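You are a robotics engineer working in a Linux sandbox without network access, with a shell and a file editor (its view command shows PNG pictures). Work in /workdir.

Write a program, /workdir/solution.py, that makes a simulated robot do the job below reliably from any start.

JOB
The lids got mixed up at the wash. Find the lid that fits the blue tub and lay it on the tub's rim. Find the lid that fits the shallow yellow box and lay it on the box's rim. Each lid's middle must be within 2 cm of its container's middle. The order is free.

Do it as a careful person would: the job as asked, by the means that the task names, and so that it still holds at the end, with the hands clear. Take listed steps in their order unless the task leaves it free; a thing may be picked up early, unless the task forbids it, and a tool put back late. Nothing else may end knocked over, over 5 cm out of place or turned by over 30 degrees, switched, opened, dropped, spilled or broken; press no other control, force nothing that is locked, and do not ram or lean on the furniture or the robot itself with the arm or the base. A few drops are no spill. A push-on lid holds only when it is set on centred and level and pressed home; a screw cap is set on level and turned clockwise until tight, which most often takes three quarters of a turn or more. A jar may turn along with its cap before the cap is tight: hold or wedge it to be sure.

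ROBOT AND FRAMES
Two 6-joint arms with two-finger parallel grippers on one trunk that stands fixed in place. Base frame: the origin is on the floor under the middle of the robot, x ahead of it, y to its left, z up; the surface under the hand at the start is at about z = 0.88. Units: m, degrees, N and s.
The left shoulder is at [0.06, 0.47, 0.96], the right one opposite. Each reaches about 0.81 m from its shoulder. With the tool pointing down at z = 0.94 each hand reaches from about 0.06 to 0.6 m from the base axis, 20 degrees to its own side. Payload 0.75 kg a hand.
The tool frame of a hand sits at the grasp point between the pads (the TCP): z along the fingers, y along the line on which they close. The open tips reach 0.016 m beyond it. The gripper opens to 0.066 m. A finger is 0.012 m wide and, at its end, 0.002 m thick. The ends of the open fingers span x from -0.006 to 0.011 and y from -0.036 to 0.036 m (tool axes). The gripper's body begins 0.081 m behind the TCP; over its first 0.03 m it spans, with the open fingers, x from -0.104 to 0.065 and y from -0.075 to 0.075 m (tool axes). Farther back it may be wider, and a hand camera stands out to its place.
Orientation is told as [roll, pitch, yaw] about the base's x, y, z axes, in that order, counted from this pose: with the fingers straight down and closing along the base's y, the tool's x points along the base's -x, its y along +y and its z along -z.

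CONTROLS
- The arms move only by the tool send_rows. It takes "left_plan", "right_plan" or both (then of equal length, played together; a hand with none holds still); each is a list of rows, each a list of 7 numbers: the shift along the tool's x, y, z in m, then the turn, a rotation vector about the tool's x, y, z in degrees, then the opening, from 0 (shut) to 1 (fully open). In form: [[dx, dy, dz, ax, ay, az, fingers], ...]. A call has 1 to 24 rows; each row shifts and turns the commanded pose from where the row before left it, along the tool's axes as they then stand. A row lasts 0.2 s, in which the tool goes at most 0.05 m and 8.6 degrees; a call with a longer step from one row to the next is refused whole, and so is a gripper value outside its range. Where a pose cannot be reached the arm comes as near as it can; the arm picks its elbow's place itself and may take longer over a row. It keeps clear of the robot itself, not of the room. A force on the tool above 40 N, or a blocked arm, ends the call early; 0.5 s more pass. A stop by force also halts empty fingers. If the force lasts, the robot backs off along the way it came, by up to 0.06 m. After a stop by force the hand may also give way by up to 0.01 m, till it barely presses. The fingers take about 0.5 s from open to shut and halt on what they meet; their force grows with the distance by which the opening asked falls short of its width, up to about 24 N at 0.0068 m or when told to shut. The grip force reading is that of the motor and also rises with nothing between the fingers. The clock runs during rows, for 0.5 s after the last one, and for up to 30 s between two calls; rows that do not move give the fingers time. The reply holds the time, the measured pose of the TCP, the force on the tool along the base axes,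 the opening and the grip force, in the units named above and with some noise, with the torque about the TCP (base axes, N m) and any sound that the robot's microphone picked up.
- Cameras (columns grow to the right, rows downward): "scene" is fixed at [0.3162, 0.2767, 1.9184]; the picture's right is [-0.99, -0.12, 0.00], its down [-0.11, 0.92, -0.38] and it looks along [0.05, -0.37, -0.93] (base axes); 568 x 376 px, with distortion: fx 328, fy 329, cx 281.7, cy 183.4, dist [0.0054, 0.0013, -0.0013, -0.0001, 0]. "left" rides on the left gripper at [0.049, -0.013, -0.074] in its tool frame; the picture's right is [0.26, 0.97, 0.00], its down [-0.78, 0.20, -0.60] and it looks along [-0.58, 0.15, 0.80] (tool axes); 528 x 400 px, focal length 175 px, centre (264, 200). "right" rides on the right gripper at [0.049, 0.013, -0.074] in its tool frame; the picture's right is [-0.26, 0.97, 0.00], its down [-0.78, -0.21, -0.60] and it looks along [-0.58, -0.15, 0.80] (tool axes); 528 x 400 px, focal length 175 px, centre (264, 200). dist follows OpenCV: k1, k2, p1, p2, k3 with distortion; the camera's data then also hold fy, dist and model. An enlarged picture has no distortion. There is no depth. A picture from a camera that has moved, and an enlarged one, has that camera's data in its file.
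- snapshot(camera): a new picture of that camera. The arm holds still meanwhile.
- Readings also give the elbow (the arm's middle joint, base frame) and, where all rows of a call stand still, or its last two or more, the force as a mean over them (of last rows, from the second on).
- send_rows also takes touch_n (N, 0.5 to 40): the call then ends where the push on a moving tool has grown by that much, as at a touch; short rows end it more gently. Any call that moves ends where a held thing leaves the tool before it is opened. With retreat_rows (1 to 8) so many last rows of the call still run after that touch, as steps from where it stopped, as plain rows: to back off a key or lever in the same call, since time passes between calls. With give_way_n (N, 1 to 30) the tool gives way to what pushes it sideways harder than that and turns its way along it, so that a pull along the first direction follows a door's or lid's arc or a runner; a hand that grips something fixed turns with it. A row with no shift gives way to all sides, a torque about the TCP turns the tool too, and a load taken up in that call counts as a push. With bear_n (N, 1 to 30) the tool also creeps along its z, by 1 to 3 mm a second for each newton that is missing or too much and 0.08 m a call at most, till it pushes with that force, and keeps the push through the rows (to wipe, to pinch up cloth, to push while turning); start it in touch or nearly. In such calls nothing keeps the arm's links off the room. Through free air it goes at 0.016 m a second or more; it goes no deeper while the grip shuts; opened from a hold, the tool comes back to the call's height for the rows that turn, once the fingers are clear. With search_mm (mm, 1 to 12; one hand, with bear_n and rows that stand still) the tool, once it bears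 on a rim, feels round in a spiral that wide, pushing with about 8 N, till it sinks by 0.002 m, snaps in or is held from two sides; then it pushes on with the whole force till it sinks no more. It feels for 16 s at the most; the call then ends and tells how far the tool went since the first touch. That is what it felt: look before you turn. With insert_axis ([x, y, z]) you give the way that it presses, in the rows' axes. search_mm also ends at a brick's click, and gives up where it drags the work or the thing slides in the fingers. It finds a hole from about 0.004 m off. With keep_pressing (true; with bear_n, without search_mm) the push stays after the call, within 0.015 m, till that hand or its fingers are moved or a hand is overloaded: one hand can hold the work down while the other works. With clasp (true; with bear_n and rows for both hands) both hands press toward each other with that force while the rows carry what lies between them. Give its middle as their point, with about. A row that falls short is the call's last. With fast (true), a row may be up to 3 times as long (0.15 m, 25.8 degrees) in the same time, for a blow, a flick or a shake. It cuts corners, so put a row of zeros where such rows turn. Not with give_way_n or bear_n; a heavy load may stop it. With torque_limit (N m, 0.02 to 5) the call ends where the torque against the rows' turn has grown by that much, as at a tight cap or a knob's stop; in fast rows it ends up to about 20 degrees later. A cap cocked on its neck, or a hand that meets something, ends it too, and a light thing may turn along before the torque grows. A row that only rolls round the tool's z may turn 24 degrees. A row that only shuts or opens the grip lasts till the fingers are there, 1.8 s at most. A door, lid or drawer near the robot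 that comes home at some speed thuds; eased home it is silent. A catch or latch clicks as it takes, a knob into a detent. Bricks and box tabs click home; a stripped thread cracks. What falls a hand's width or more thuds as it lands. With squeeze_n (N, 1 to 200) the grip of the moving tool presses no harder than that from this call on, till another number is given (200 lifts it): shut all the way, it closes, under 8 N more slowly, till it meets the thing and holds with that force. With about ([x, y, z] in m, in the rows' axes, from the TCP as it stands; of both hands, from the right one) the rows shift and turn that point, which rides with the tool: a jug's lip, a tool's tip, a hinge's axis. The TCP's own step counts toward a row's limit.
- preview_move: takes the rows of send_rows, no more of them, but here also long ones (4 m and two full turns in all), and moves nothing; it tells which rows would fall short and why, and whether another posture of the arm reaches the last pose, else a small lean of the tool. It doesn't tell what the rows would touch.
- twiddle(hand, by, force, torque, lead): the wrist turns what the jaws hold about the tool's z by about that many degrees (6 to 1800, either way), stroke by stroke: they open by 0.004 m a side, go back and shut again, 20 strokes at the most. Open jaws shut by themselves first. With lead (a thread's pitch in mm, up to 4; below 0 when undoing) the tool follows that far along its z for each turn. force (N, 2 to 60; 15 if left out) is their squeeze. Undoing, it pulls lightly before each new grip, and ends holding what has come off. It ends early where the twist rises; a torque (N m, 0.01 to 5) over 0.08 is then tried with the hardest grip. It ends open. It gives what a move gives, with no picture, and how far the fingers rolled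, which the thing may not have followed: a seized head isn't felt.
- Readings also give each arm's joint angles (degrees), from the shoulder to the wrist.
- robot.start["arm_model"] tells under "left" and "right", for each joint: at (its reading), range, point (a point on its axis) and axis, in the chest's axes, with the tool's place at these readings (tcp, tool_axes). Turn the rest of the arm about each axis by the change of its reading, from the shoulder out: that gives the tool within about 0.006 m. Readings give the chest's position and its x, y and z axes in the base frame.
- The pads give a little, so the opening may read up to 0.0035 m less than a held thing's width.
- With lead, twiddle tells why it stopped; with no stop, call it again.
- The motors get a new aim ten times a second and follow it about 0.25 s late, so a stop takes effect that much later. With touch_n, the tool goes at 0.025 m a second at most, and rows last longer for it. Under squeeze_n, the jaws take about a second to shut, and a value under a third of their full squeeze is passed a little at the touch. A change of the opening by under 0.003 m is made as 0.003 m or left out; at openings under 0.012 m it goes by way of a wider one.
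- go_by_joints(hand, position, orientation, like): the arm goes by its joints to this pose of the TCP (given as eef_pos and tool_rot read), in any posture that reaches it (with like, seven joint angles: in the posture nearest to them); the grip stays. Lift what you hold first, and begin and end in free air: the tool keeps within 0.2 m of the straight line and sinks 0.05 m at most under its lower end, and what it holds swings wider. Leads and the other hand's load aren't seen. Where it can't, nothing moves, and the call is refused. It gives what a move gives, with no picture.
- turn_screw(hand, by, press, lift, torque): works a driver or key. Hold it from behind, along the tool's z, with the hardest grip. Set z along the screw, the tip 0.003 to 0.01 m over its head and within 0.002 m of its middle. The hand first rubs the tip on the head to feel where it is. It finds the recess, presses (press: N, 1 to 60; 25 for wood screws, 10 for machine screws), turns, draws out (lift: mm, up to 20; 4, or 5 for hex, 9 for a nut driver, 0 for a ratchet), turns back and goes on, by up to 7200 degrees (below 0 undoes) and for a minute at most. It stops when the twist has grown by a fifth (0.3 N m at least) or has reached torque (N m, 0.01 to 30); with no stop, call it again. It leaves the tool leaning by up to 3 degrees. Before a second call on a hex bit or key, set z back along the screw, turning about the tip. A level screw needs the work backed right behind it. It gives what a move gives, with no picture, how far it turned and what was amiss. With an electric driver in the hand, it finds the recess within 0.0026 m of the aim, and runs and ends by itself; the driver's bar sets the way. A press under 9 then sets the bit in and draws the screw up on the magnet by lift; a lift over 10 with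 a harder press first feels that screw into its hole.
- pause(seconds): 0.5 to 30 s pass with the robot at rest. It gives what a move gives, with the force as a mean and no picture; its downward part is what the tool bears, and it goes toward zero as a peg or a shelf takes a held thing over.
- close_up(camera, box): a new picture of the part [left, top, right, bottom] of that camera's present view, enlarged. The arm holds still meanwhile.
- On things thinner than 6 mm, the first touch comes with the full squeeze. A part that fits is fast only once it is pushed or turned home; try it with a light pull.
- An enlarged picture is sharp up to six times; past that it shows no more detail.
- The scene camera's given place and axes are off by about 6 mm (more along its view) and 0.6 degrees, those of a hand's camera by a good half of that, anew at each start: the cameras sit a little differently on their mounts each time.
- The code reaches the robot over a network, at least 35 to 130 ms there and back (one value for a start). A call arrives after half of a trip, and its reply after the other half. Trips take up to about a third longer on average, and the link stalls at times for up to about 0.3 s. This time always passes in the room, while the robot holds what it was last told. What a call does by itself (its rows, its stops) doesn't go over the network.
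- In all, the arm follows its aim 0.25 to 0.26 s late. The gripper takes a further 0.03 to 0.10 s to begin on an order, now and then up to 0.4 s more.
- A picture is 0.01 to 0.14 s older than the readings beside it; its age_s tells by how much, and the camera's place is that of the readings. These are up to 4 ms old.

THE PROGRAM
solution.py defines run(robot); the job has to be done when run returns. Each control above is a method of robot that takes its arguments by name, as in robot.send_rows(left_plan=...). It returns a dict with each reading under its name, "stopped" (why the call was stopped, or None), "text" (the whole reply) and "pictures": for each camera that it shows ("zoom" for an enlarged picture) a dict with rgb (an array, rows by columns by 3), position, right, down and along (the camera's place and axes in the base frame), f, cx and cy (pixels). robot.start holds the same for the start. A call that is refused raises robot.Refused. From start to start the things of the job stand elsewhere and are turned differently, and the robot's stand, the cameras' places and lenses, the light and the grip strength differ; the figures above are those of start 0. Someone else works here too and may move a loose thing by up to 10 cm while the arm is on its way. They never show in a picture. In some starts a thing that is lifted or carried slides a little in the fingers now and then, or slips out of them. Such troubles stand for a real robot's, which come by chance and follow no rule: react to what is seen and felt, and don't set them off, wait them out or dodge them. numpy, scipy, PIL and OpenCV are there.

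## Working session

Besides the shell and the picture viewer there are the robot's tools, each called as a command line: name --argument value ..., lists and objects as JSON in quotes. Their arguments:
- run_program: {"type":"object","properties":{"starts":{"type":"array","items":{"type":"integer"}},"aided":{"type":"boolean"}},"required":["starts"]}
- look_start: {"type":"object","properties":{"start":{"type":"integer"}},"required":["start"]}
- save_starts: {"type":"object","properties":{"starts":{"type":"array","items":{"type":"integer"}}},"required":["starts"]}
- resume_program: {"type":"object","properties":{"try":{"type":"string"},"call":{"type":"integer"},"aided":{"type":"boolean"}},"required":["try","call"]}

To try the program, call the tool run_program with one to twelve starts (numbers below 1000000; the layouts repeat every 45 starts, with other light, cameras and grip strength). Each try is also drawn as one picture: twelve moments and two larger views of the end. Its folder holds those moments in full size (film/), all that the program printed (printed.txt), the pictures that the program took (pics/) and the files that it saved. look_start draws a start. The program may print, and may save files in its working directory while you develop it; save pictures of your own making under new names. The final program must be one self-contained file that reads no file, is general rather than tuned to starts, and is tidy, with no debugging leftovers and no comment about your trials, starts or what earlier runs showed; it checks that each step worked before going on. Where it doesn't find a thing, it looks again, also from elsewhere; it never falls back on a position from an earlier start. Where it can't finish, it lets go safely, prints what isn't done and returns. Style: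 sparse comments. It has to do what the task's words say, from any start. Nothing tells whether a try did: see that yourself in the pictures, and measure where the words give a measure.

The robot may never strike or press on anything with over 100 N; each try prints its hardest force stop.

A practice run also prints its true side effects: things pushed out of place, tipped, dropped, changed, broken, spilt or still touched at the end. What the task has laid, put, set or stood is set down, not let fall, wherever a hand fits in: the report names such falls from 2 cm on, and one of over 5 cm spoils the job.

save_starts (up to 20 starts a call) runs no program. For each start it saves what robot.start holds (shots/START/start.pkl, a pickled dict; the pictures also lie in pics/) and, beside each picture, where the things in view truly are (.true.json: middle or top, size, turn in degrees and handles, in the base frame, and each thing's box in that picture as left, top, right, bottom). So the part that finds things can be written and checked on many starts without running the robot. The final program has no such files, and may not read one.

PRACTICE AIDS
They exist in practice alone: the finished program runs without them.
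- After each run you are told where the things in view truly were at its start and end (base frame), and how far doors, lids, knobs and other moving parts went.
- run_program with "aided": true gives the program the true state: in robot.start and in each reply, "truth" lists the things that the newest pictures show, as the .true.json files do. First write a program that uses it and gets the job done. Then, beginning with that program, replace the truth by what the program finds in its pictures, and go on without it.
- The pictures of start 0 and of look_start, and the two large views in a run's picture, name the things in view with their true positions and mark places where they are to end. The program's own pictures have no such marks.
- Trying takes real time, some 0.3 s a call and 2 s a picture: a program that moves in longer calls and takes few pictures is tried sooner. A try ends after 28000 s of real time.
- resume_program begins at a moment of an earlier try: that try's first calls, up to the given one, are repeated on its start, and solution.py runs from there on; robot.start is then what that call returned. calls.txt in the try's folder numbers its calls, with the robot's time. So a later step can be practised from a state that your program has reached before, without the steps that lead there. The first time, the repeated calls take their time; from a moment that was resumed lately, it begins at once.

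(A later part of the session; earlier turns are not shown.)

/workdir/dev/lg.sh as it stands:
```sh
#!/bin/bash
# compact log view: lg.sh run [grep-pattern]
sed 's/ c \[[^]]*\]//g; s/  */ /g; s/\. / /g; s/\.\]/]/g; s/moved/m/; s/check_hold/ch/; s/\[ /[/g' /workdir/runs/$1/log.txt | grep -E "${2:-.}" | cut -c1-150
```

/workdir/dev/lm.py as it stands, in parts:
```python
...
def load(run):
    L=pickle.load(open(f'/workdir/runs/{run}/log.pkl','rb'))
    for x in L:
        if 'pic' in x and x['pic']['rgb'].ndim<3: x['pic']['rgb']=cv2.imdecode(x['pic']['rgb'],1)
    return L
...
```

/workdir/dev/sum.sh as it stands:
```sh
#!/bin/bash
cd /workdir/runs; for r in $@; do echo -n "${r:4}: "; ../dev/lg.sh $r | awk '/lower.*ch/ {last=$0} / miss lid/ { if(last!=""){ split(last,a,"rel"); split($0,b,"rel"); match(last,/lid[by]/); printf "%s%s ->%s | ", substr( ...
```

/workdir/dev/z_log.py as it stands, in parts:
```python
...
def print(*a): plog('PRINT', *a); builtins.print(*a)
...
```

run_program --starts '[27,72,76,65,66,193,117,225]' --aided true

```text
start 27: the program ran to its end; ended at 150 s after 141 calls; force stops 0; side effects: none; picture: runs/032_start27/film.png
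truly, at the start (base frame, m): blue tub lid middle [0.42, 0.17, 1.009], turned -180.0 degrees; blue tub middle [0.463, -0.011, 0.908], turned -168.0 degrees; yellow food box lid middle [0.48, -0.5, 1.009], turned 90.0 degrees; yellow food box middle [0.56, -0.27, 1.006], turned 180.0 degrees; mixing bowl middle [0.56, -0.27, 0.935], turned 90.0 degrees; sugar pot middle [0.42, 0.17, 0.942], turned 90.0 degrees; measuring cup middle [0.48, -0.5, 0.943], turned 90.0 degrees
truly, at the end (base frame, m): blue tub lid middle [0.464, -0.008, 0.936], turned -168.0 degrees; blue tub middle [0.463, -0.011, 0.908], turned -168.0 degrees; yellow food box lid middle [0.56, -0.27, 1.022], turned -180.0 degrees; yellow food box middle [0.56, -0.27, 1.006], turned -180.0 degrees; sugar pot lid middle [0.42, -0.662, 0.915], turned 90.0 degrees; measuring cup middle [0.48, -0.5, 0.943], turned 90.0 degrees
truly, parts that move: calculator clear key slides from 0 (shut) to 2 (open) mm: -0 at the start, -0 to -0 on the way, -0 at the end; calculator zero key slides from 0 (shut) to 2 (open) mm: -0 at the start, -0 to -0 on the way, -0 at the end; calculator divide key slides from 0 (shut) to 2 (open) mm: -0 at the start, -0 to -0 on the way, -0 at the end; calculator equals key slides from 0 (shut) to 2 (open) mm: -0 at the start, -0 to -0 on the way, -0 at the end; calculator two key slides from 0 (shut) to 2 (open) mm: -0 at the start, -0 to -0 on the way, -0 at the end; calculator three key slides from 0 (shut) to 2 (open) mm: -0 at the start, -0 to -0 on the way, -0 at the end; calculator plus key slides from 0 (shut) to 2 (open) mm: -0 at the start, -0 to -0 on the way, -0 at the end; calculator five key slides from 0 (shut) to 2 (open) mm: -0 at the start, -0 to -0 on the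 way, -0 at the end

start 72: the program ran to its end; ended at 159 s after 150 calls; force stops 0; side effects: none; picture: runs/032_start72/film.png
truly, at the start (base frame, m): blue tub lid middle [0.42, 0.17, 1.009], turned -180.0 degrees; blue tub middle [0.463, -0.011, 0.908], turned -168.0 degrees; yellow food box lid middle [0.48, -0.5, 1.009], turned 90.0 degrees; yellow food box middle [0.56, -0.27, 1.006], turned 180.0 degrees; mixing bowl middle [0.56, -0.27, 0.935], turned 90.0 degrees; sugar pot middle [0.42, 0.17, 0.942], turned 90.0 degrees; measuring cup middle [0.48, -0.5, 0.943], turned 90.0 degrees; mug middle [0.617, 0.166, 0.936], turned -85.0 degrees; top counter drawer middle [0.543, 0.399, 0.744], slid to 0.0 (shut 0.0, open 0.46)
truly, at the end (base frame, m): blue tub lid middle [0.463, -0.008, 0.936], turned -168.0 degrees; blue tub middle [0.463, -0.011, 0.908], turned -168.0 degrees; yellow food box lid middle [0.559, -0.267, 1.022], turned -179.0 degrees; yellow food box middle [0.56, -0.27, 1.006], turned 180.0 degrees; sugar pot lid middle [0.42, -0.662, 0.915], turned 90.0 degrees; measuring cup middle [0.48, -0.5, 0.943], turned 90.0 degrees
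truly, parts that move: top counter drawer slides from 0 (shut) to 460 (open) mm: 0 at the start, 0 to 0 on the way, 0 at the end; calculator zero key slides from 0 (shut) to 2 (open) mm: -0 at the start, -0 to -0 on the way, -0 at the end; calculator divide key slides from 0 (shut) to 2 (open) mm: -0 at the start, -0 to -0 on the way, -0 at the end; calculator equals key slides from 0 (shut) to 2 (open) mm: -0 at the start, -0 to -0 on the way, -0 at the end; calculator two key slides from 0 (shut) to 2 (open) mm: -0 at the start, -0 to -0 on the way, -0 at the end; calculator three key slides from 0 (shut) to 2 (open) mm: -0 at the start, -0 to -0 on the way, -0 at the end; calculator plus key slides from 0 (shut) to 2 (open) mm: -0 at the start, -0 to -0 on the way, -0 at the end; calculator five key slides from 0 (shut) to 2 (open) mm: -0 at the start, -0 to -0 on the way, -0 at the end

start 76: the program ran to its end; ended at 153 s after 147 calls; force stops 0; side effects: none; picture: runs/032_start76/film.png
truly, at the start (base frame, m): blue tub lid middle [0.42, 0.17, 1.009], turned -180.0 degrees; blue tub middle [0.468, -0.053, 0.908], turned -160.0 degrees; yellow food box lid middle [0.48, -0.5, 1.009], turned 90.0 degrees; yellow food box middle [0.56, -0.27, 1.006], turned 180.0 degrees; mixing bowl middle [0.56, -0.27, 0.935], turned 90.0 degrees; sugar pot middle [0.42, 0.17, 0.942], turned 90.0 degrees; measuring cup middle [0.48, -0.5, 0.943], turned 90.0 degrees; mug middle [0.617, 0.166, 0.936], turned -85.0 degrees; top counter drawer middle [0.543, 0.399, 0.744], slid to 0.0 (shut 0.0, open 0.46)
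truly, at the end (base frame, m): blue tub lid middle [0.467, -0.051, 0.936], turned -160.0 degrees; blue tub middle [0.468, -0.053, 0.908], turned -160.0 degrees; yellow food box lid middle [0.56, -0.272, 1.022], turned 180.0 degrees; yellow food box middle [0.56, -0.27, 1.006], turned -180.0 degrees; measuring cup middle [0.48, -0.5, 0.943], turned 90.0 degrees; sugar pot lid middle [0.42, -0.746, 0.915], turned 90.0 degrees
truly, parts that move: top counter drawer slides from 0 (shut) to 460 (open) mm: 0 at the start, 0 to 0 on the way, 0 at the end; calculator zero key slides from 0 (shut) to 2 (open) mm: -0 at the start, -0 to -0 on the way, -0 at the end; calculator divide key slides from 0 (shut) to 2 (open) mm: -0 at the start, -0 to -0 on the way, -0 at the end; calculator one key slides from 0 (shut) to 2 (open) mm: -0 at the start, -0 to -0 on the way, -0 at the end; calculator equals key slides from 0 (shut) to 2 (open) mm: -0 at the start, -0 to -0 on the way, -0 at the end; calculator two key slides from 0 (shut) to 2 (open) mm: -0 at the start, -0 to -0 on the way, -0 at the end; calculator three key slides from 0 (shut) to 2 (open) mm: -0 at the start, -0 to -0 on the way, -0 at the end; calculator plus key slides from 0 (shut) to 2 (open) mm: -0 at the start, -0 to -0 on the way, -0 at the end

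start 65: the program ran to its end; ended at 155 s after 141 calls; force stops 0; side effects: none; picture: runs/032_start65/film.png
truly, at the start (base frame, m): blue tub lid middle [0.42, 0.27, 1.009], turned -180.0 degrees; blue tub middle [0.42, 0.018, 0.908], turned -5.0 degrees; yellow food box lid middle [0.48, -0.4, 1.009], turned 90.0 degrees; yellow food box middle [0.56, -0.17, 1.006], turned 180.0 degrees; sugar pot middle [0.42, 0.27, 0.942], turned 90.0 degrees; measuring cup middle [0.48, -0.4, 0.943], turned 90.0 degrees; mixing bowl middle [0.56, -0.17, 0.935], turned 90.0 degrees; mug middle [0.617, 0.266, 0.936], turned -85.0 degrees
truly, at the end (base frame, m): blue tub lid middle [0.421, 0.018, 0.936], turned 174.0 degrees; blue tub middle [0.42, 0.018, 0.908], turned -5.0 degrees; yellow food box lid middle [0.56, -0.168, 1.022], turned -179.0 degrees; yellow food box middle [0.56, -0.17, 1.006], turned 180.0 degrees; sugar pot lid middle [0.455, -0.6, 0.915], turned 90.0 degrees; measuring cup middle [0.48, -0.4, 0.943], turned 90.0 degrees
truly, parts that move: calculator clear key slides from 0 (shut) to 2 (open) mm: -0 at the start, -0 to -0 on the way, -0 at the end; calculator zero key slides from 0 (shut) to 2 (open) mm: -0 at the start, -0 to -0 on the way, -0 at the end; calculator divide key slides from 0 (shut) to 2 (open) mm: -0 at the start, -0 to -0 on the way, -0 at the end; calculator equals key slides from 0 (shut) to 2 (open) mm: -0 at the start, -0 to -0 on the way, -0 at the end; calculator two key slides from 0 (shut) to 2 (open) mm: -0 at the start, -0 to -0 on the way, -0 at the end; calculator one key slides from 0 (shut) to 2 (open) mm: -0 at the start, -0 to -0 on the way, -0 at the end; calculator three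 key slides from 0 (shut) to 2 (open) mm: -0 at the start, -0 to -0 on the way, -0 at the end; calculator plus key slides from 0 (shut) to 2 (open) mm: -0 at the start, -0 to -0 on the way, -0 at the end

start 66: the program ran to its end; ended at 165 s after 150 calls; force stops 0; side effects: none; picture: runs/032_start66/film.png
truly, at the start (base frame, m): blue tub lid middle [0.47, 0.22, 1.009], turned -180.0 degrees; blue tub middle [0.413, -0.037, 0.908], turned -111.0 degrees; yellow food box lid middle [0.53, -0.45, 1.009], turned 90.0 degrees; yellow food box middle [0.61, -0.22, 1.006], turned 180.0 degrees; sugar pot middle [0.47, 0.22, 0.942], turned 90.0 degrees; mixing bowl middle [0.61, -0.22, 0.935], turned 90.0 degrees; measuring cup middle [0.53, -0.45, 0.943], turned 90.0 degrees
truly, at the end (base frame, m): blue tub lid middle [0.41, -0.038, 0.936], turned -112.0 degrees; blue tub middle [0.413, -0.037, 0.908], turned -111.0 degrees; yellow food box lid middle [0.611, -0.221, 1.022], turned -180.0 degrees; yellow food box middle [0.61, -0.22, 1.006], turned -180.0 degrees; sugar pot lid middle [0.431, -0.65, 0.915], turned 90.0 degrees; measuring cup middle [0.53, -0.45, 0.943], turned 90.0 degrees
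truly, parts that move: calculator clear key slides from 0 (shut) to 2 (open) mm: -0 at the start, -0 to -0 on the way, -0 at the end; calculator zero key slides from 0 (shut) to 2 (open) mm: -0 at the start, -0 to -0 on the way, -0 at the end; calculator one key slides from 0 (shut) to 2 (open) mm: -0 at the start, -0 to -0 on the way, -0 at the end; calculator divide key slides from 0 (shut) to 2 (open) mm: -0 at the start, -0 to -0 on the way, -0 at the end; calculator two key slides from 0 (shut) to 2 (open) mm: -0 at the start, -0 to -0 on the way, -0 at the end; top counter drawer slides from 0 (shut) to 460 (open) mm: 0 at the start, 0 to 0 on the way, 0 at the end; calculator four key slides from 0 (shut) to 2 (open) mm: -0 at the start, -0 to -0 on the way, -0 at the end; calculator equals key slides from 0 (shut) to 2 (open) mm: -0 at the start, -0 to -0 on the way, -0 at the end

start 193: the program ran to its end; ended at 173 s after 155 calls; force stops 0; side effects: none; picture: runs/032_start193/film.png
truly, at the start (base frame, m): blue tub lid middle [0.47, 0.17, 1.009], turned -180.0 degrees; blue tub middle [0.417, -0.031, 0.908], turned -57.0 degrees; yellow food box lid middle [0.53, -0.5, 1.009], turned 90.0 degrees; yellow food box middle [0.61, -0.27, 1.006], turned 180.0 degrees; sugar pot middle [0.47, 0.17, 0.942], turned 90.0 degrees; measuring cup middle [0.53, -0.5, 0.943], turned 90.0 degrees; mixing bowl middle [0.61, -0.27, 0.935], turned 90.0 degrees; top counter drawer middle [0.593, 0.399, 0.744], slid to 0.0 (shut 0.0, open 0.46); mug middle [0.667, 0.166, 0.936], turned -85.0 degrees
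truly, at the end (base frame, m): blue tub lid middle [0.418, -0.031, 0.936], turned 122.0 degrees; blue tub middle [0.417, -0.031, 0.908], turned -57.0 degrees; yellow food box lid middle [0.61, -0.269, 1.022], turned 180.0 degrees; yellow food box middle [0.61, -0.27, 1.006], turned -180.0 degrees; sugar pot lid middle [0.409, -0.7, 0.915], turned 90.0 degrees; measuring cup middle [0.53, -0.5, 0.943], turned 90.0 degrees
truly, parts that move: top counter drawer slides from 0 (shut) to 460 (open) mm: 0 at the start, 0 to 0 on the way, 0 at the end; calculator zero key slides from 0 (shut) to 2 (open) mm: -0 at the start, -0 to -0 on the way, -0 at the end; calculator divide key slides from 0 (shut) to 2 (open) mm: -0 at the start, -0 to -0 on the way, -0 at the end; calculator clear key slides from 0 (shut) to 2 (open) mm: -0 at the start, -0 to -0 on the way, -0 at the end; calculator equals key slides from 0 (shut) to 2 (open) mm: -0 at the start, -0 to -0 on the way, -0 at the end; calculator two key slides from 0 (shut) to 2 (open) mm: -0 at the start, -0 to -0 on the way, -0 at the end; calculator one key slides from 0 (shut) to 2 (open) mm: -0 at the start, -0 to -0 on the way, -0 at the end; calculator three key slides from 0 (shut) to 2 (open) mm: -0 at the start, -0 to -0 on the way, -0 at the end

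start 117: the program ran to its end; ended at 154 s after 147 calls; force stops 0; side effects: none; picture: runs/032_start117/film.png
truly, at the start (base frame, m): blue tub lid middle [0.42, 0.17, 1.009], turned -180.0 degrees; blue tub middle [0.463, -0.011, 0.908], turned -168.0 degrees; yellow food box lid middle [0.48, -0.5, 1.009], turned 90.0 degrees; yellow food box middle [0.56, -0.27, 1.006], turned -180.0 degrees; measuring cup middle [0.48, -0.5, 0.943], turned 90.0 degrees; mixing bowl middle [0.56, -0.27, 0.935], turned 90.0 degrees; sugar pot middle [0.42, 0.17, 0.942], turned 90.0 degrees; sugar pot lid middle [0.42, -0.662, 0.915], turned 90.0 degrees; mug middle [0.617, 0.167, 0.936], turned -85.0 degrees; top counter drawer middle [0.543, 0.399, 0.744], slid to 0.0 (shut 0.0, open 0.46)
truly, at the end (base frame, m): blue tub lid middle [0.464, -0.01, 0.936], turned -167.0 degrees; blue tub middle [0.463, -0.011, 0.908], turned -168.0 degrees; yellow food box lid middle [0.561, -0.269, 1.022], turned -180.0 degrees; yellow food box middle [0.56, -0.27, 1.006], turned -180.0 degrees; sugar pot lid middle [0.42, -0.662, 0.915], turned 90.0 degrees; measuring cup middle [0.48, -0.5, 0.943], turned 90.0 degrees
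truly, parts that move: top counter drawer slides from 0 (shut) to 460 (open) mm: 0 at the start, 0 to 0 on the way, 0 at the end; calculator zero key slides from 0 (shut) to 2 (open) mm: -0 at the start, -0 to -0 on the way, -0 at the end; calculator divide key slides from 0 (shut) to 2 (open) mm: -0 at the start, -0 to -0 on the way, -0 at the end; calculator equals key slides from 0 (shut) to 2 (open) mm: -0 at the start, -0 to -0 on the way, -0 at the end; calculator one key slides from 0 (shut) to 2 (open) mm: -0 at the start, -0 to -0 on the way, -0 at the end; calculator two key slides from 0 (shut) to 2 (open) mm: -0 at the start, -0 to -0 on the way, -0 at the end; calculator three key slides from 0 (shut) to 2 (open) mm: -0 at the start, -0 to -0 on the way, -0 at the end; calculator plus key slides from 0 (shut) to 2 (open) mm: -0 at the start, -0 to -0 on the way, -0 at the end

start 225: the program ran to its end; ended at 156 s after 148 calls; force stops 0; side effects: none; picture: runs/032_start225/film.png
truly, at the start (base frame, m): blue tub lid middle [0.42, 0.27, 1.009], turned -180.0 degrees; blue tub middle [0.395, 0.11, 0.908], turned -160.0 degrees; yellow food box lid middle [0.48, -0.4, 1.009], turned 90.0 degrees; yellow food box middle [0.56, -0.17, 1.006], turned 180.0 degrees; sugar pot middle [0.42, 0.27, 0.942], turned 90.0 degrees; mixing bowl middle [0.56, -0.17, 0.935], turned 90.0 degrees; measuring cup middle [0.48, -0.4, 0.943], turned 90.0 degrees; calculator equals key middle [0.62, 0.137, 0.899], slid to -0.0 (shut 0.0, open 0.002); calculator divide key middle [0.625, 0.16, 0.899], slid to -0.0 (shut 0.0, open 0.002); calculator zero key middle [0.63, 0.184, 0.899], slid to -0.0 (shut 0.0, open 0.002); calculator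 plus key middle [0.643, 0.132, 0.899], slid to -0.0 (shut 0.0, open 0.002); mug middle [0.617, 0.266, 0.936], turned -85.0 degrees; calculator three key middle [0.648, 0.156, 0.899], slid to -0.0 (shut 0.0, open 0.002)
truly, at the end (base frame, m): blue tub lid middle [0.398, 0.111, 0.936], turned -159.0 degrees; blue tub middle [0.395, 0.11, 0.908], turned -160.0 degrees; yellow food box lid middle [0.559, -0.168, 1.022], turned -179.0 degrees; yellow food box middle [0.56, -0.17, 1.006], turned -180.0 degrees; sugar pot lid middle [0.453, -0.6, 0.915], turned 90.0 degrees; measuring cup middle [0.48, -0.4, 0.943], turned 90.0 degrees
truly, parts that move: calculator equals key slides from 0 (shut) to 2 (open) mm: -0 at the start, -0 to -0 on the way, -0 at the end; calculator divide key slides from 0 (shut) to 2 (open) mm: -0 at the start, -0 to -0 on the way, -0 at the end; calculator zero key slides from 0 (shut) to 2 (open) mm: -0 at the start, -0 to -0 on the way, -0 at the end; calculator plus key slides from 0 (shut) to 2 (open) mm: -0 at the start, -0 to -0 on the way, -0 at the end; calculator three key slides from 0 (shut) to 2 (open) mm: -0 at the start, -0 to -0 on the way, -0 at the end; calculator one key slides from 0 (shut) to 2 (open) mm: -0 at the start, -0 to -0 on the way, -0 at the end; calculator two key slides from 0 (shut) to 2 (open) mm: -0 at the start, -0 to -0 on the way, -0 at the end; calculator four key slides from 0 (shut) to 2 (open) mm: -0 at the start, -0 to -0 on the way, -0 at the end
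```

```bash
cd /workdir/runs; ../dev/sum.sh 032_*; ../dev/lg.sh 032_start27 | head -70
```

```text
start117: b [22 -1 20] y1 t9 -> [23 0 6] y1 t2 | y [-1 -41 12] y0 t3 -> [-1 -42 6] y0 t2 | pushes 2 
start193: b [-26 1 24] y0 t8 -> [-28 1 7] y0 t2 | y [-1 -24 12] y0 t1 -> [0 -24 6] y0 t2 | pushes 2 
start225: b [24 -1 24] y0 t6 -> [25 -1 7] y0 t2 | y [1 -35 13] y0 t2 -> [1 -35 6] y0 t2 | pushes 2  NOTE attempt/withdraw None [('left hand out of rea
start27: b [32 -1 18] y0 t8 -> [33 -1 7] y0 t2 | y [1 -34 8] y1 t2 -> [1 -34 6] y1 t2 | pushes 2 
start65: b [-24 -0 19] y-1 t8 -> [-25 1 7] y-1 t2 | y [-1 -35 12] y0 t2 -> [-1 -35 6] y-0 t2 | pushes 2 
start66: b [1 -23 16] y0 t7 -> [2 -24 7] y0 t3 | y [1 -33 10] y0 t2 -> [1 -33 6] y0 t2 | pushes 2  NOTE attempt/withdraw None [('left hand out of rea NOTE attempt/fetch/bring/take/approach None [('rig
start72: b [22 -5 18] y2 t8 -> [22 -6 8] y1 t0 | y [-3 -24 8] y1 t1 -> [-3 -24 6] y1 t2 | pushes 2 
start76: b [23 -2 28] y0 t9 -> [25 -3 7] y1 t2 | y [2 -33 7] y0 t2 -> [2 -33 6] y0 t2 | pushes 2 
 #13 fetch/take/approach/place_tool/survey/hand_fit lidb s0.65 u0.74 m [-10 -1.5 -15.3] 2.6 err [4 -4 -6] 
 #14 fetch/take/place_tool/survey/hand_fit lidb s0.64 u0.70 m [-0.8 7.5 -1.8] 1.1 err [8 5 -10] 
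 shut attempt/fetch/bring/take left w 0.0069 E [7.5 -15.5 1.5] 3.0 t 36.0
 #16 fetch/aim/ch lidb s0.79 u0.88 m [-5.4 2.2 1.9] 2.7 err [12 -2 13] rel [103 -34 185] y1 t1
 grip [6 2]
 #17 fetch/aim/seen_past blub s0.51 u0.57 m [-0.2 0.2 0 ] 0.2 err [14 -3 0] 
 #18 fetch/lower/ch lidb s0.70 u0.83 m [-1.4 -2.5 -2.5] 2.5 err [12 -4 9] rel [31 3 49] y0 t12
 grip [0 -1]
 #19 fetch/lower/gauge/survey/hand_fit blub s0.50 u0.69 m [3.5 -0.3 5 ] 1.9 err [11 4 -12] 
 #20 fetch/lower/ch lidb s0.75 u0.86 m [1 -0.4 -0.4] 0.7 err [13 -4 2] rel [29 0 37] y0 t9
 grip [-1 0]
 #21 fetch/lower/ch lidb s0.65 u0.75 m [-0.1 0.1 0 ] 0.1 err [13 -4 3] rel [30 -1 25] y1 t9
 grip [1 1]
 #22 fetch/lower/ch lidb s0.73 u0.85 m [-0.2 -0 -0.2] 0.2 err [14 -4 2] rel [32 -1 18] y0 t8
 grip [0 -1]
 #23 fetch/seen_past blub s0.60 u0.68 m [-0 -0.3 0 ] 0.1 err [14 -3 0] 
 #24 miss lidb s0.75 u0.82 m [-2.4 -1.1 0.5] 1.3 err [13 -5 -1] rel [33 -1 7] y0 t2
 #24 miss lidb s0.77 u0.84 m [-2.4 -1.1 1 ] 2.4 err [13 -5 -0] rel [33 -1 7] y0 t2
 #24 miss blub s0.22 u0.24 BAD m [-7.6 -3.8 3.6] 0.1 err [-24 -13 10] rel [33 -1 7] y0 t2
 #25 miss/follow blub s0.59 u0.67 m [0 -0.6 0 ] 0.2 err [14 -4 0] rel [33 -1 7] y0 t2
 #25 miss/follow blub s0.59 u0.67 m [0 -0.6 0 ] 0.2 err [14 -4 0] rel [33 -1 7] y0 t2
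 #27 push/approach/place_tool/survey/hand_fit lidb s0.74 u0.81 m [-4.9 10.5 2.1] 3.1 err [8 6 2] rel [33 -1 7] y0 t2
 shut attempt/push right w 0.0 E [-1.2 -11.3 3.2] 3.1 t 67.9
 #28 push lidb s0.65 u0.76 m [-2.6 2.2 1.9] 2.5 err [13 -3 4] rel [1 -2 4] y0 t0
 #29 push lidb s0.65 u0.75 m [0.3 0.1 1.9] 2.5 err [13 -4 4] rel [-2 -3 4] y0 t0
 #30 miss lidb s0.79 u0.89 m [0.1 0 2.6] 3.1 err [13 -4 5] rel [-2 -3 4] y0 t0
 #30 miss lidb s0.83 u0.92 m [-0.1 0.2 6 ] 3.1 err [13 -4 8] rel [-2 -3 4] y0 t0
 #30 miss blub s0.24 u0.27 BAD m [-1.4 -3.1 1.9] 0.1 err [13 -4 8] rel [-2 -3 4] y0 t0
 #31 miss/follow blub s0.00 u0.00 BAD m [0 0 0] 0.0 err [14 -3 0] rel [-2 -3 4] y0 t0
 #31 miss/follow blub s0.00 u0.00 BAD m [0 0 0] 0.0 err [14 -3 0] rel [-2 -3 4] y0 t0
 #39 fetch/take/approach/place_tool/survey/hand_fit lidy s0.55 u0.63 m [-0.6 7.7 -3.6] 4.1 err [9 2 8] 
 #40 fetch/take/place_tool/survey/hand_fit lidy s0.63 u0.69 m [-0.9 -0.3 -3.5] 0.3 err [4 0 3] 
 shut attempt/fetch/bring/take right w 0.0069 E [13.1 12.4 1.8] 4.1 t 102.5
 #42 fetch/aim/ch lidy s0.65 u0.81 m [7.1 -19.9 -4.5] 1.2 err [12 -8 6] rel [35 -43 111] y1 t1
 grip [5 -5]
 #43 fetch/aim/seen_past yely s0.73 u0.79 m [-0.1 0.1 0 ] 0.0 err [10 -4 14] 
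 #44 fetch/lower/ch lidy s0.64 u0.77 m [1.4 -1.8 -2.7] 1.4 err [12 -7 3] rel [-5 -35 62] y0 t4
 grip [0 0]
 #45 fetch/lower/gauge/survey/hand_fit yely s0.50 u0.61 m [7.5 -5.5 -14 ] 2.8 err [0 11 -0] 
 #46 fetch/lower/ch lidy s0.63 u0.73 m [-1 -0.5 2.9] 2.3 err [11 -2 20] rel [5 -34 27] y0 t3
 grip [1 1]
 #47 fetch/lower/ch lidy s0.67 u0.75 m [0.3 -1 0.5] 0.5 err [11 -2 21] rel [2 -34 13] y0 t2
 grip [0 0]
 #48 fetch/lower/ch lidy s0.67 u0.74 m [-0.2 -0.2 -0.1] 0.2 err [10 -2 20] rel [1 -34 8] y1 t2
 grip [-0 1]
 #49 fetch/seen_past yely s0.66 u0.72 m [-0 -0.2 0 ] 0.1 err [11 -4 14] 
 #50 miss lidy s0.72 u0.79 m [0.2 -1.8 -0.3] 1.3 err [11 -5 13] rel [1 -34 6] y1 t2
 #50 miss lidy s0.74 u0.82 m [0.1 -3.2 -4.9] 2.8 err [11 -6 9] rel [1 -34 6] y1 t2
 #50 miss yely s0.30 u0.36 BAD m [-2.6 2.6 9.7] 0.8 err [-26 -1 30] rel [1 -34 6] y1 t2
 #51 miss/follow yely s0.65 u0.71 m [0 -0.4 0 ] 0.2 err [11 -4 14] rel [1 -34 6] y1 t2
 #51 miss/follow yely s0.65 u0.71 m [-2.8 -0.3 0 ] 0.1 err [8 -4 14] rel [1 -34 6] y1 t2
 #53 push/approach/place_tool/survey/hand_fit lidy s0.56 u0.70 m [-3.1 4.5 -10.7] 3.0 err [8 -0 3] rel [1 -34 6] y1 t2
 shut attempt/push right w 0.0 E [-4.9 -5 -9.2] 3.0 t 133.9
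 #54 push lidy s0.47 u0.62 m [-3.3 0.5 -0.1] 0.9 err [11 -4 13] rel [1 -4 6] y0 t2
 #55 push lidy s0.52 u0.70 m [-2.2 0.6 -0.8] 1.0 err [10 -4 15] rel [1 -2 4] y0 t0
 #56 push lidy s0.53 u0.73 m [-0.3 0.1 -0.8] 1.0 err [10 -5 15] rel [0 0 4] y0 t0
 #57 miss lidy s0.79 u0.86 m [0.4 -0.1 -1.6] 1.2 err [11 -5 14] rel [0 0 4] y0 t0
 #57 miss lidy s0.81 u0.89 m [0.8 -1 -4.5] 0.6 err [11 -6 11] rel [0 0 4] y0 t0
 #57 miss yely s0.28 u0.31 BAD m [0.8 2.7 4.7] 0.0 err [11 -2 25] rel [0 0 4] y0 t0
 #58 miss/follow yely s0.85 u0.93 m [2 -0.4 0 ] 0.0 err [13 -4 14] rel [0 0 4] y0 t0
 #58 miss/follow yely s0.87 u0.95 m [2 -6.9 0 ] 0.1 err [13 -11 14] rel [0 0 4] y0 t0
 #59 unfinished/miss lidb s0.80 u0.87 m [0.5 -1.4 0.1] 1.3 err [14 -5 2] rel [-2 -3 4] y0 t0
 #59 unfinished/miss lidb s0.85 u0.93 m [-0.3 0.3 6.5] 3.6 err [13 -4 9] rel [-2 -3 4] y0 t0
 #59 unfinished/miss blub s0.26 u0.29 BAD m [-1.5 -3 2.3] 0.1 err [13 -4 8] rel [-2 -3 4] y0 t0
 #60 unfinished/miss/follow blub s0.83 u0.97 m [-0.2 0.8 0 ] 0.0 err [14 -2 0] rel [-2 -3 4] y0 t0
 #60 unfinished/miss/follow blub s0.83 u0.97 m [-0.2 0.8 0 ] 0.0 err [14 -2 0] rel [-2 -3 4] y0 t0
 #61 unfinished/miss lidy s0.79 u0.86 m [0 -0 -1.6] 1.2 err [11 -5 14] rel [0 0 4] y0 t0
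 #61 unfinished/miss lidy s0.81 u0.89 m [0.4 -0.9 -4.5] 0.6 err [11 -6 11] rel [0 0 4] y0 t0
 #61 unfinished/miss yely s0.28 u0.31 BAD m [0.1 2.8 4.9] 0.3 err [11 -2 25] rel [0 0 4] y0 t0
 #62 unfinished/miss/follow yely s0.85 u0.93 m [2 -0.4 0 ] 0.0 err [13 -4 14] rel [0 0 4] y0 t0
```

```bash
cd /workdir/runs; for r in 72 76 225; do echo == $r; ../dev/lg.sh 032_start$r 'lidb|blub' | head -16; done
```

```text
== 72
 #13 fetch/take/approach/place_tool/survey/hand_fit lidb s0.66 u0.75 m [10 2.7 -17.2] 2.6 err [3 -2 -9] 
 #14 fetch/take/place_tool/survey/hand_fit lidb s0.64 u0.70 m [-1.4 7 -4.6] 1.1 err [7 6 -11] 
 #16 fetch/aim/ch lidb s0.75 u0.85 m [-3 5.7 5.1] 1.1 err [-7 -6 13] rel [101 -40 188] y0 t0
 #17 fetch/aim/seen_past blub s0.56 u0.62 m [-0.1 -0.1 0 ] 0.3 err [-6 -5 0] 
 #18 fetch/lower/ch lidb s0.64 u0.76 m [-1.6 -2.3 -2.7] 2.5 err [-6 -6 13] rel [30 5 42] y0 t11
 #19 fetch/lower/gauge/survey/hand_fit blub s0.53 u0.67 m [2.1 -1.6 9.5] 1.4 err [9 7 -13] 
 #20 fetch/lower/ch lidb s0.69 u0.81 m [0.1 -0.8 -0.3] 0.6 err [-6 -7 3] rel [27 -1 34] y0 t8
 #21 fetch/lower/ch lidb s0.71 u0.81 m [0.1 -0.3 -0.2] 0.2 err [-7 -7 2] rel [26 -2 26] y1 t8
 #22 fetch/lower/ch lidb s0.66 u0.78 m [4.8 4.3 0.5] 1.7 err [-6 -5 3] rel [22 -5 18] y2 t8
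 #23 fetch/seen_past blub s0.51 u0.60 m [-0.1 -0.2 0 ] 0.1 err [-6 -5 0] 
 #24 miss lidb s0.72 u0.80 m [3.4 5.8 2.8] 1.3 err [-7 -6 1] rel [22 -6 8] y1 t0
 #24 miss lidb s0.79 u0.87 m [3.2 5.8 5.6] 1.0 err [-7 -6 4] rel [22 -6 8] y1 t0
 #24 miss blub s0.22 u0.25 BAD m [-3.3 6.7 0 ] 0.3 err [-37 -4 6] rel [22 -6 8] y1 t0
 #25 miss/follow blub s0.61 u0.71 m [0.1 -1.7 0 ] 0.1 err [-6 -7 0] rel [22 -6 8] y1 t0
 #25 miss/follow blub s0.62 u0.71 m [0.1 -1.8 0 ] 0.1 err [-6 -7 0] rel [22 -6 8] y1 t0
 #27 push/approach/place_tool/survey/hand_fit lidb s0.80 u0.88 m [7 13.1 7.1] 3.8 err [0 7 8] rel [22 -6 8] y1 t0
== 76
 #13 fetch/take/approach/place_tool/survey/hand_fit lidb s0.58 u0.69 m [-12.4 0 2.9] 3.5 err [-4 8 -4] 
 #14 fetch/take/place_tool/survey/hand_fit lidb s0.59 u0.66 m [-0.2 -7.1 11.7] 1.9 err [-6 -2 7] 
 #16 fetch/aim/ch lidb s0.68 u0.78 m [13.5 -14.4 -6.7] 2.3 err [13 5 -14] rel [76 -22 184] y-1 t2
 #17 fetch/aim/seen_past blub s0.49 u0.67 m [0.2 -0.1 0 ] 0.1 err [6 8 0] 
 #18 fetch/lower/ch lidb s0.66 u0.76 m [2.5 0.9 0.4] 0.6 err [15 6 -18] rel [24 -4 79] y0 t11
 #19 fetch/lower/gauge/survey/hand_fit blub s0.44 u0.61 m [-0.5 -8.4 -12.6] 1.5 err [-15 2 9] 
 #20 fetch/lower/ch lidb s0.64 u0.73 m [-0.4 0.4 -1.6] 1.3 err [10 7 -7] rel [23 -2 44] y0 t11
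 #21 fetch/lower/ch lidb s0.64 u0.73 m [-0 0 -0.5] 0.5 err [10 7 -7] rel [26 -2 35] y0 t10
 #22 fetch/lower/ch lidb s0.64 u0.73 m [-0.5 -0.1 -0.1] 0.3 err [9 8 -7] rel [23 -2 28] y0 t9
 #23 fetch/seen_past blub s0.57 u0.79 m [0.3 -0.4 0 ] 0.2 err [6 8 0] 
 #24 miss lidb s0.68 u0.76 m [-4 0.1 -1.3] 3.5 err [7 7 -2] rel [25 -3 7] y1 t2
 #24 miss lidb s0.71 u0.78 m [-2.9 -0.2 -4.4] 3.3 err [8 7 -5] rel [25 -3 7] y1 t2
 #24 miss blub s0.24 u0.30 BAD m [17.1 7 -1.2] 0.4 err [4 8 5] rel [25 -3 7] y1 t2
 #25 miss/follow blub s0.64 u0.88 m [0.1 -0.3 0 ] 0.1 err [6 8 0] rel [25 -3 7] y1 t2
 #25 miss/follow blub s0.53 u0.83 m [1.2 -3.3 0 ] 0.6 err [7 5 0] rel [25 -3 7] y1 t2
 #27 push/approach/place_tool/survey/hand_fit lidb s0.77 u0.88 m [-5.4 -5.3 -0 ] 3.3 err [2 2 -2] rel [25 -3 7] y1 t2
== 225
 #13 fetch/take/approach/place_tool/survey/hand_fit lidb s0.57 u0.67 m [6.6 11.5 13.3] 1.9 err [3 -4 4] 
 #14 fetch/take/place_tool/survey/hand_fit lidb s0.60 u0.66 m [1.3 -4.8 2.6] 1.1 err [-1 -8 6] 
 #16 fetch/aim/ch lidb s0.78 u0.86 m [-3.9 -1.4 3.4] 1.3 err [-3 -15 -5] rel [82 -37 195] y-1 t2
 #17 fetch/aim/seen_past blub s0.59 u0.66 m [-0.3 -0.1 0 ] 0.0 err [-5 -17 0] 
 #18 fetch/lower/ch lidb s0.72 u0.82 m [-0.1 -0.4 -1.8] 2.0 err [-4 -17 -6] rel [26 0 65] y0 t10
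 #19 fetch/lower/gauge/survey/hand_fit blub s0.55 u0.72 m [-0.9 -9 -8 ] 2.7 err [0 -9 5] 
 #20 fetch/lower/ch lidb s0.68 u0.79 m [-0.8 -0.3 -1.4] 2.0 err [-4 -17 -1] rel [27 1 39] y0 t8
 #21 fetch/lower/ch lidb s0.71 u0.80 m [-0.2 0.4 -0.3] 0.5 err [-5 -17 -2] rel [24 -1 29] y0 t6
 #22 fetch/lower/ch lidb s0.72 u0.82 m [-0 -0.2 0 ] 0.3 err [-4 -17 -2] rel [24 -1 24] y0 t6
 #23 fetch/seen_past blub s0.61 u0.70 m [-0.3 -0.2 0 ] 0.0 err [-5 -17 0] 
 #24 miss lidb s0.73 u0.81 m [-1.7 -0.6 -2.7] 2.3 err [-5 -18 -4] rel [25 -1 7] y0 t2
 #24 miss lidb s0.77 u0.84 m [-1.4 -0.7 -4.5] 4.0 err [-5 -18 -5] rel [25 -1 7] y0 t2
 #24 miss blub s0.23 u0.27 BAD m [-1.8 -0.1 8.8] 0.9 err [-29 -25 15] rel [25 -1 7] y0 t2
 #25 miss/follow blub s0.61 u0.71 m [-0.3 -0.1 0 ] 0.0 err [-5 -17 0] rel [25 -1 7] y0 t2
 #25 miss/follow blub s0.61 u0.71 m [-0.3 -0.1 0 ] 0.0 err [-5 -17 0] rel [25 -1 7] y0 t2
 #27 push/approach/place_tool/survey/hand_fit lidb s0.78 u0.92 m [7 20.6 6.1] 1.8 err [2 3 2] rel [25 -1 7] y0 t2
```

```bash
cd /workdir/runs; ../dev/lg.sh 032_start72 | sed -n 1,22p; cd /workdir/dev; python - <<'E'
import pickle, numpy as np
np.set_printoptions(precision=2, suppress=True, linewidth=160)
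L=pickle.load(open('/workdir/runs/032_start72/log.pkl','rb'))
for i in range(18,24):
    r=L[i]['rd']; t=L[i]['truth']['blue tub lid']
    print(i,np.array(r['left_eef_pos'])*1000,r['left_tool_rot'],r['left_joint angles'],r['left_force'],np.array(t['centre'])*1000,t['yaw'],t.get('tilt'))
E
```

```text
 #13 fetch/take/approach/place_tool/survey/hand_fit lidb s0.66 u0.75 m [10 2.7 -17.2] 2.6 err [3 -2 -9] 
 #14 fetch/take/place_tool/survey/hand_fit lidb s0.64 u0.70 m [-1.4 7 -4.6] 1.1 err [7 6 -11] 
 shut attempt/fetch/bring/take left w 0.0072 E [15.3 -12.5 -17.1] 3.0 t 37.8
 #16 fetch/aim/ch lidb s0.75 u0.85 m [-3 5.7 5.1] 1.1 err [-7 -6 13] rel [101 -40 188] y0 t0
 grip [2 1]
 #17 fetch/aim/seen_past blub s0.56 u0.62 m [-0.1 -0.1 0 ] 0.3 err [-6 -5 0] 
 #18 fetch/lower/ch lidb s0.64 u0.76 m [-1.6 -2.3 -2.7] 2.5 err [-6 -6 13] rel [30 5 42] y0 t11
 grip [0 0]
 #19 fetch/lower/gauge/survey/hand_fit blub s0.53 u0.67 m [2.1 -1.6 9.5] 1.4 err [9 7 -13] 
 #20 fetch/lower/ch lidb s0.69 u0.81 m [0.1 -0.8 -0.3] 0.6 err [-6 -7 3] rel [27 -1 34] y0 t8
 grip [1 -1]
 #21 fetch/lower/ch lidb s0.71 u0.81 m [0.1 -0.3 -0.2] 0.2 err [-7 -7 2] rel [26 -2 26] y1 t8
 grip [-1 0]
 #22 fetch/lower/ch lidb s0.66 u0.78 m [4.8 4.3 0.5] 1.7 err [-6 -5 3] rel [22 -5 18] y2 t8
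 grip [-5 3]
 #23 fetch/seen_past blub s0.51 u0.60 m [-0.1 -0.2 0 ] 0.1 err [-6 -5 0] 
 #24 miss lidb s0.72 u0.80 m [3.4 5.8 2.8] 1.3 err [-7 -6 1] rel [22 -6 8] y1 t0
 #24 miss lidb s0.79 u0.87 m [3.2 5.8 5.6] 1.0 err [-7 -6 4] rel [22 -6 8] y1 t0
 #24 miss blub s0.22 u0.25 BAD m [-3.3 6.7 0 ] 0.3 err [-37 -4 6] rel [22 -6 8] y1 t0
 #25 miss/follow blub s0.61 u0.71 m [0.1 -1.7 0 ] 0.1 err [-6 -7 0] rel [22 -6 8] y1 t0
 #25 miss/follow blub s0.62 u0.71 m [0.1 -1.8 0 ] 0.1 err [-6 -7 0] rel [22 -6 8] y1 t0
 #27 push/approach/place_tool/survey/hand_fit lidb s0.80 u0.88 m [7 13.1 7.1] 3.8 err [0 7 8] rel [22 -6 8] y1 t0
18 [378.  -28.6 980.9] [-77.4, 2.8, 93.8] [76.4, 42.7, 0.0, 70.0, 97.8, -75.6, 23.4] [1.3, -3.5, 5.0] [435. -22. 974.] -168.0 11
19 [378.  -28.6 980.9] [-77.4, 2.8, 93.8] [76.4, 42.7, 0.0, 70.0, 97.8, -75.6, 23.4] [1.3, -3.5, 5.0] [435. -22. 973.] -168.0 11
20 [379.1 -22.9 970.3] [-80.0, 3.3, 94.4] [76.4, 43.8, 0.0, 72.0, 94.9, -76.9, 27.7] [1.2, -4.6, 4.2] [436. -16. 966.] -168.0 8
21 [379.9 -20.9 961.7] [-80.3, 3.5, 94.9] [76.3, 44.7, 0.0, 72.3, 94.5, -77.3, 29.2] [1.4, -3.5, 5.1] [437. -14. 958.] -167.0 8
22 [379.4 -20.6 954. ] [-80.3, 3.8, 95.0] [76.3, 45.4, 0.0, 72.6, 94.3, -77.3, 30.5] [-1.9, 7.0, 3.8] [441. -11. 950.] -166.0 8
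23 [379.4 -20.6 954. ] [-80.3, 3.8, 95.0] [76.3, 45.4, 0.0, 72.6, 94.3, -77.3, 30.5] [-1.9, 7.0, 3.8] [441. -11. 950.] -166.0 8
```

```bash
cd /workdir/runs; for d in 017_* 021_* 022_* 027_* 028_* 030_* 031_* 032_*; do [ -f $d/log.txt ] || continue; ../dev/lg.sh $d | awk -v d=$d '/lower.*ch|lower.*check_hold/ {l=$0; f=1; next} f&&/grip/ { s=$0; gsub(/[\[\]]/," ",s); split(s,a," "); if (a[2]=="NONE" || a[2]*a[2]+a[3]*a[3]>=16) print d, substr(l,1,120), $0; f=0 }'; done | head -40
```

```text
021_start149  #19 lower/ch lidb s0.63 u0.71 m [-3.8 -2.3 -0.1] 1.5   grip [8 -4]
031_start76  #22 lower/ch/check_hold lidb s0.62 u0.72 m [3.1 5.9 -0.4] 3.3 err [11 7 -10] rel [20 -6 47] y4 t10  grip [-4 2]
032_start72  #22 fetch/lower/ch lidb s0.66 u0.78 m [4.8 4.3 0.5] 1.7 err [-6 -5 3] rel [22 -5 18] y2 t8  grip [-5 3]
```

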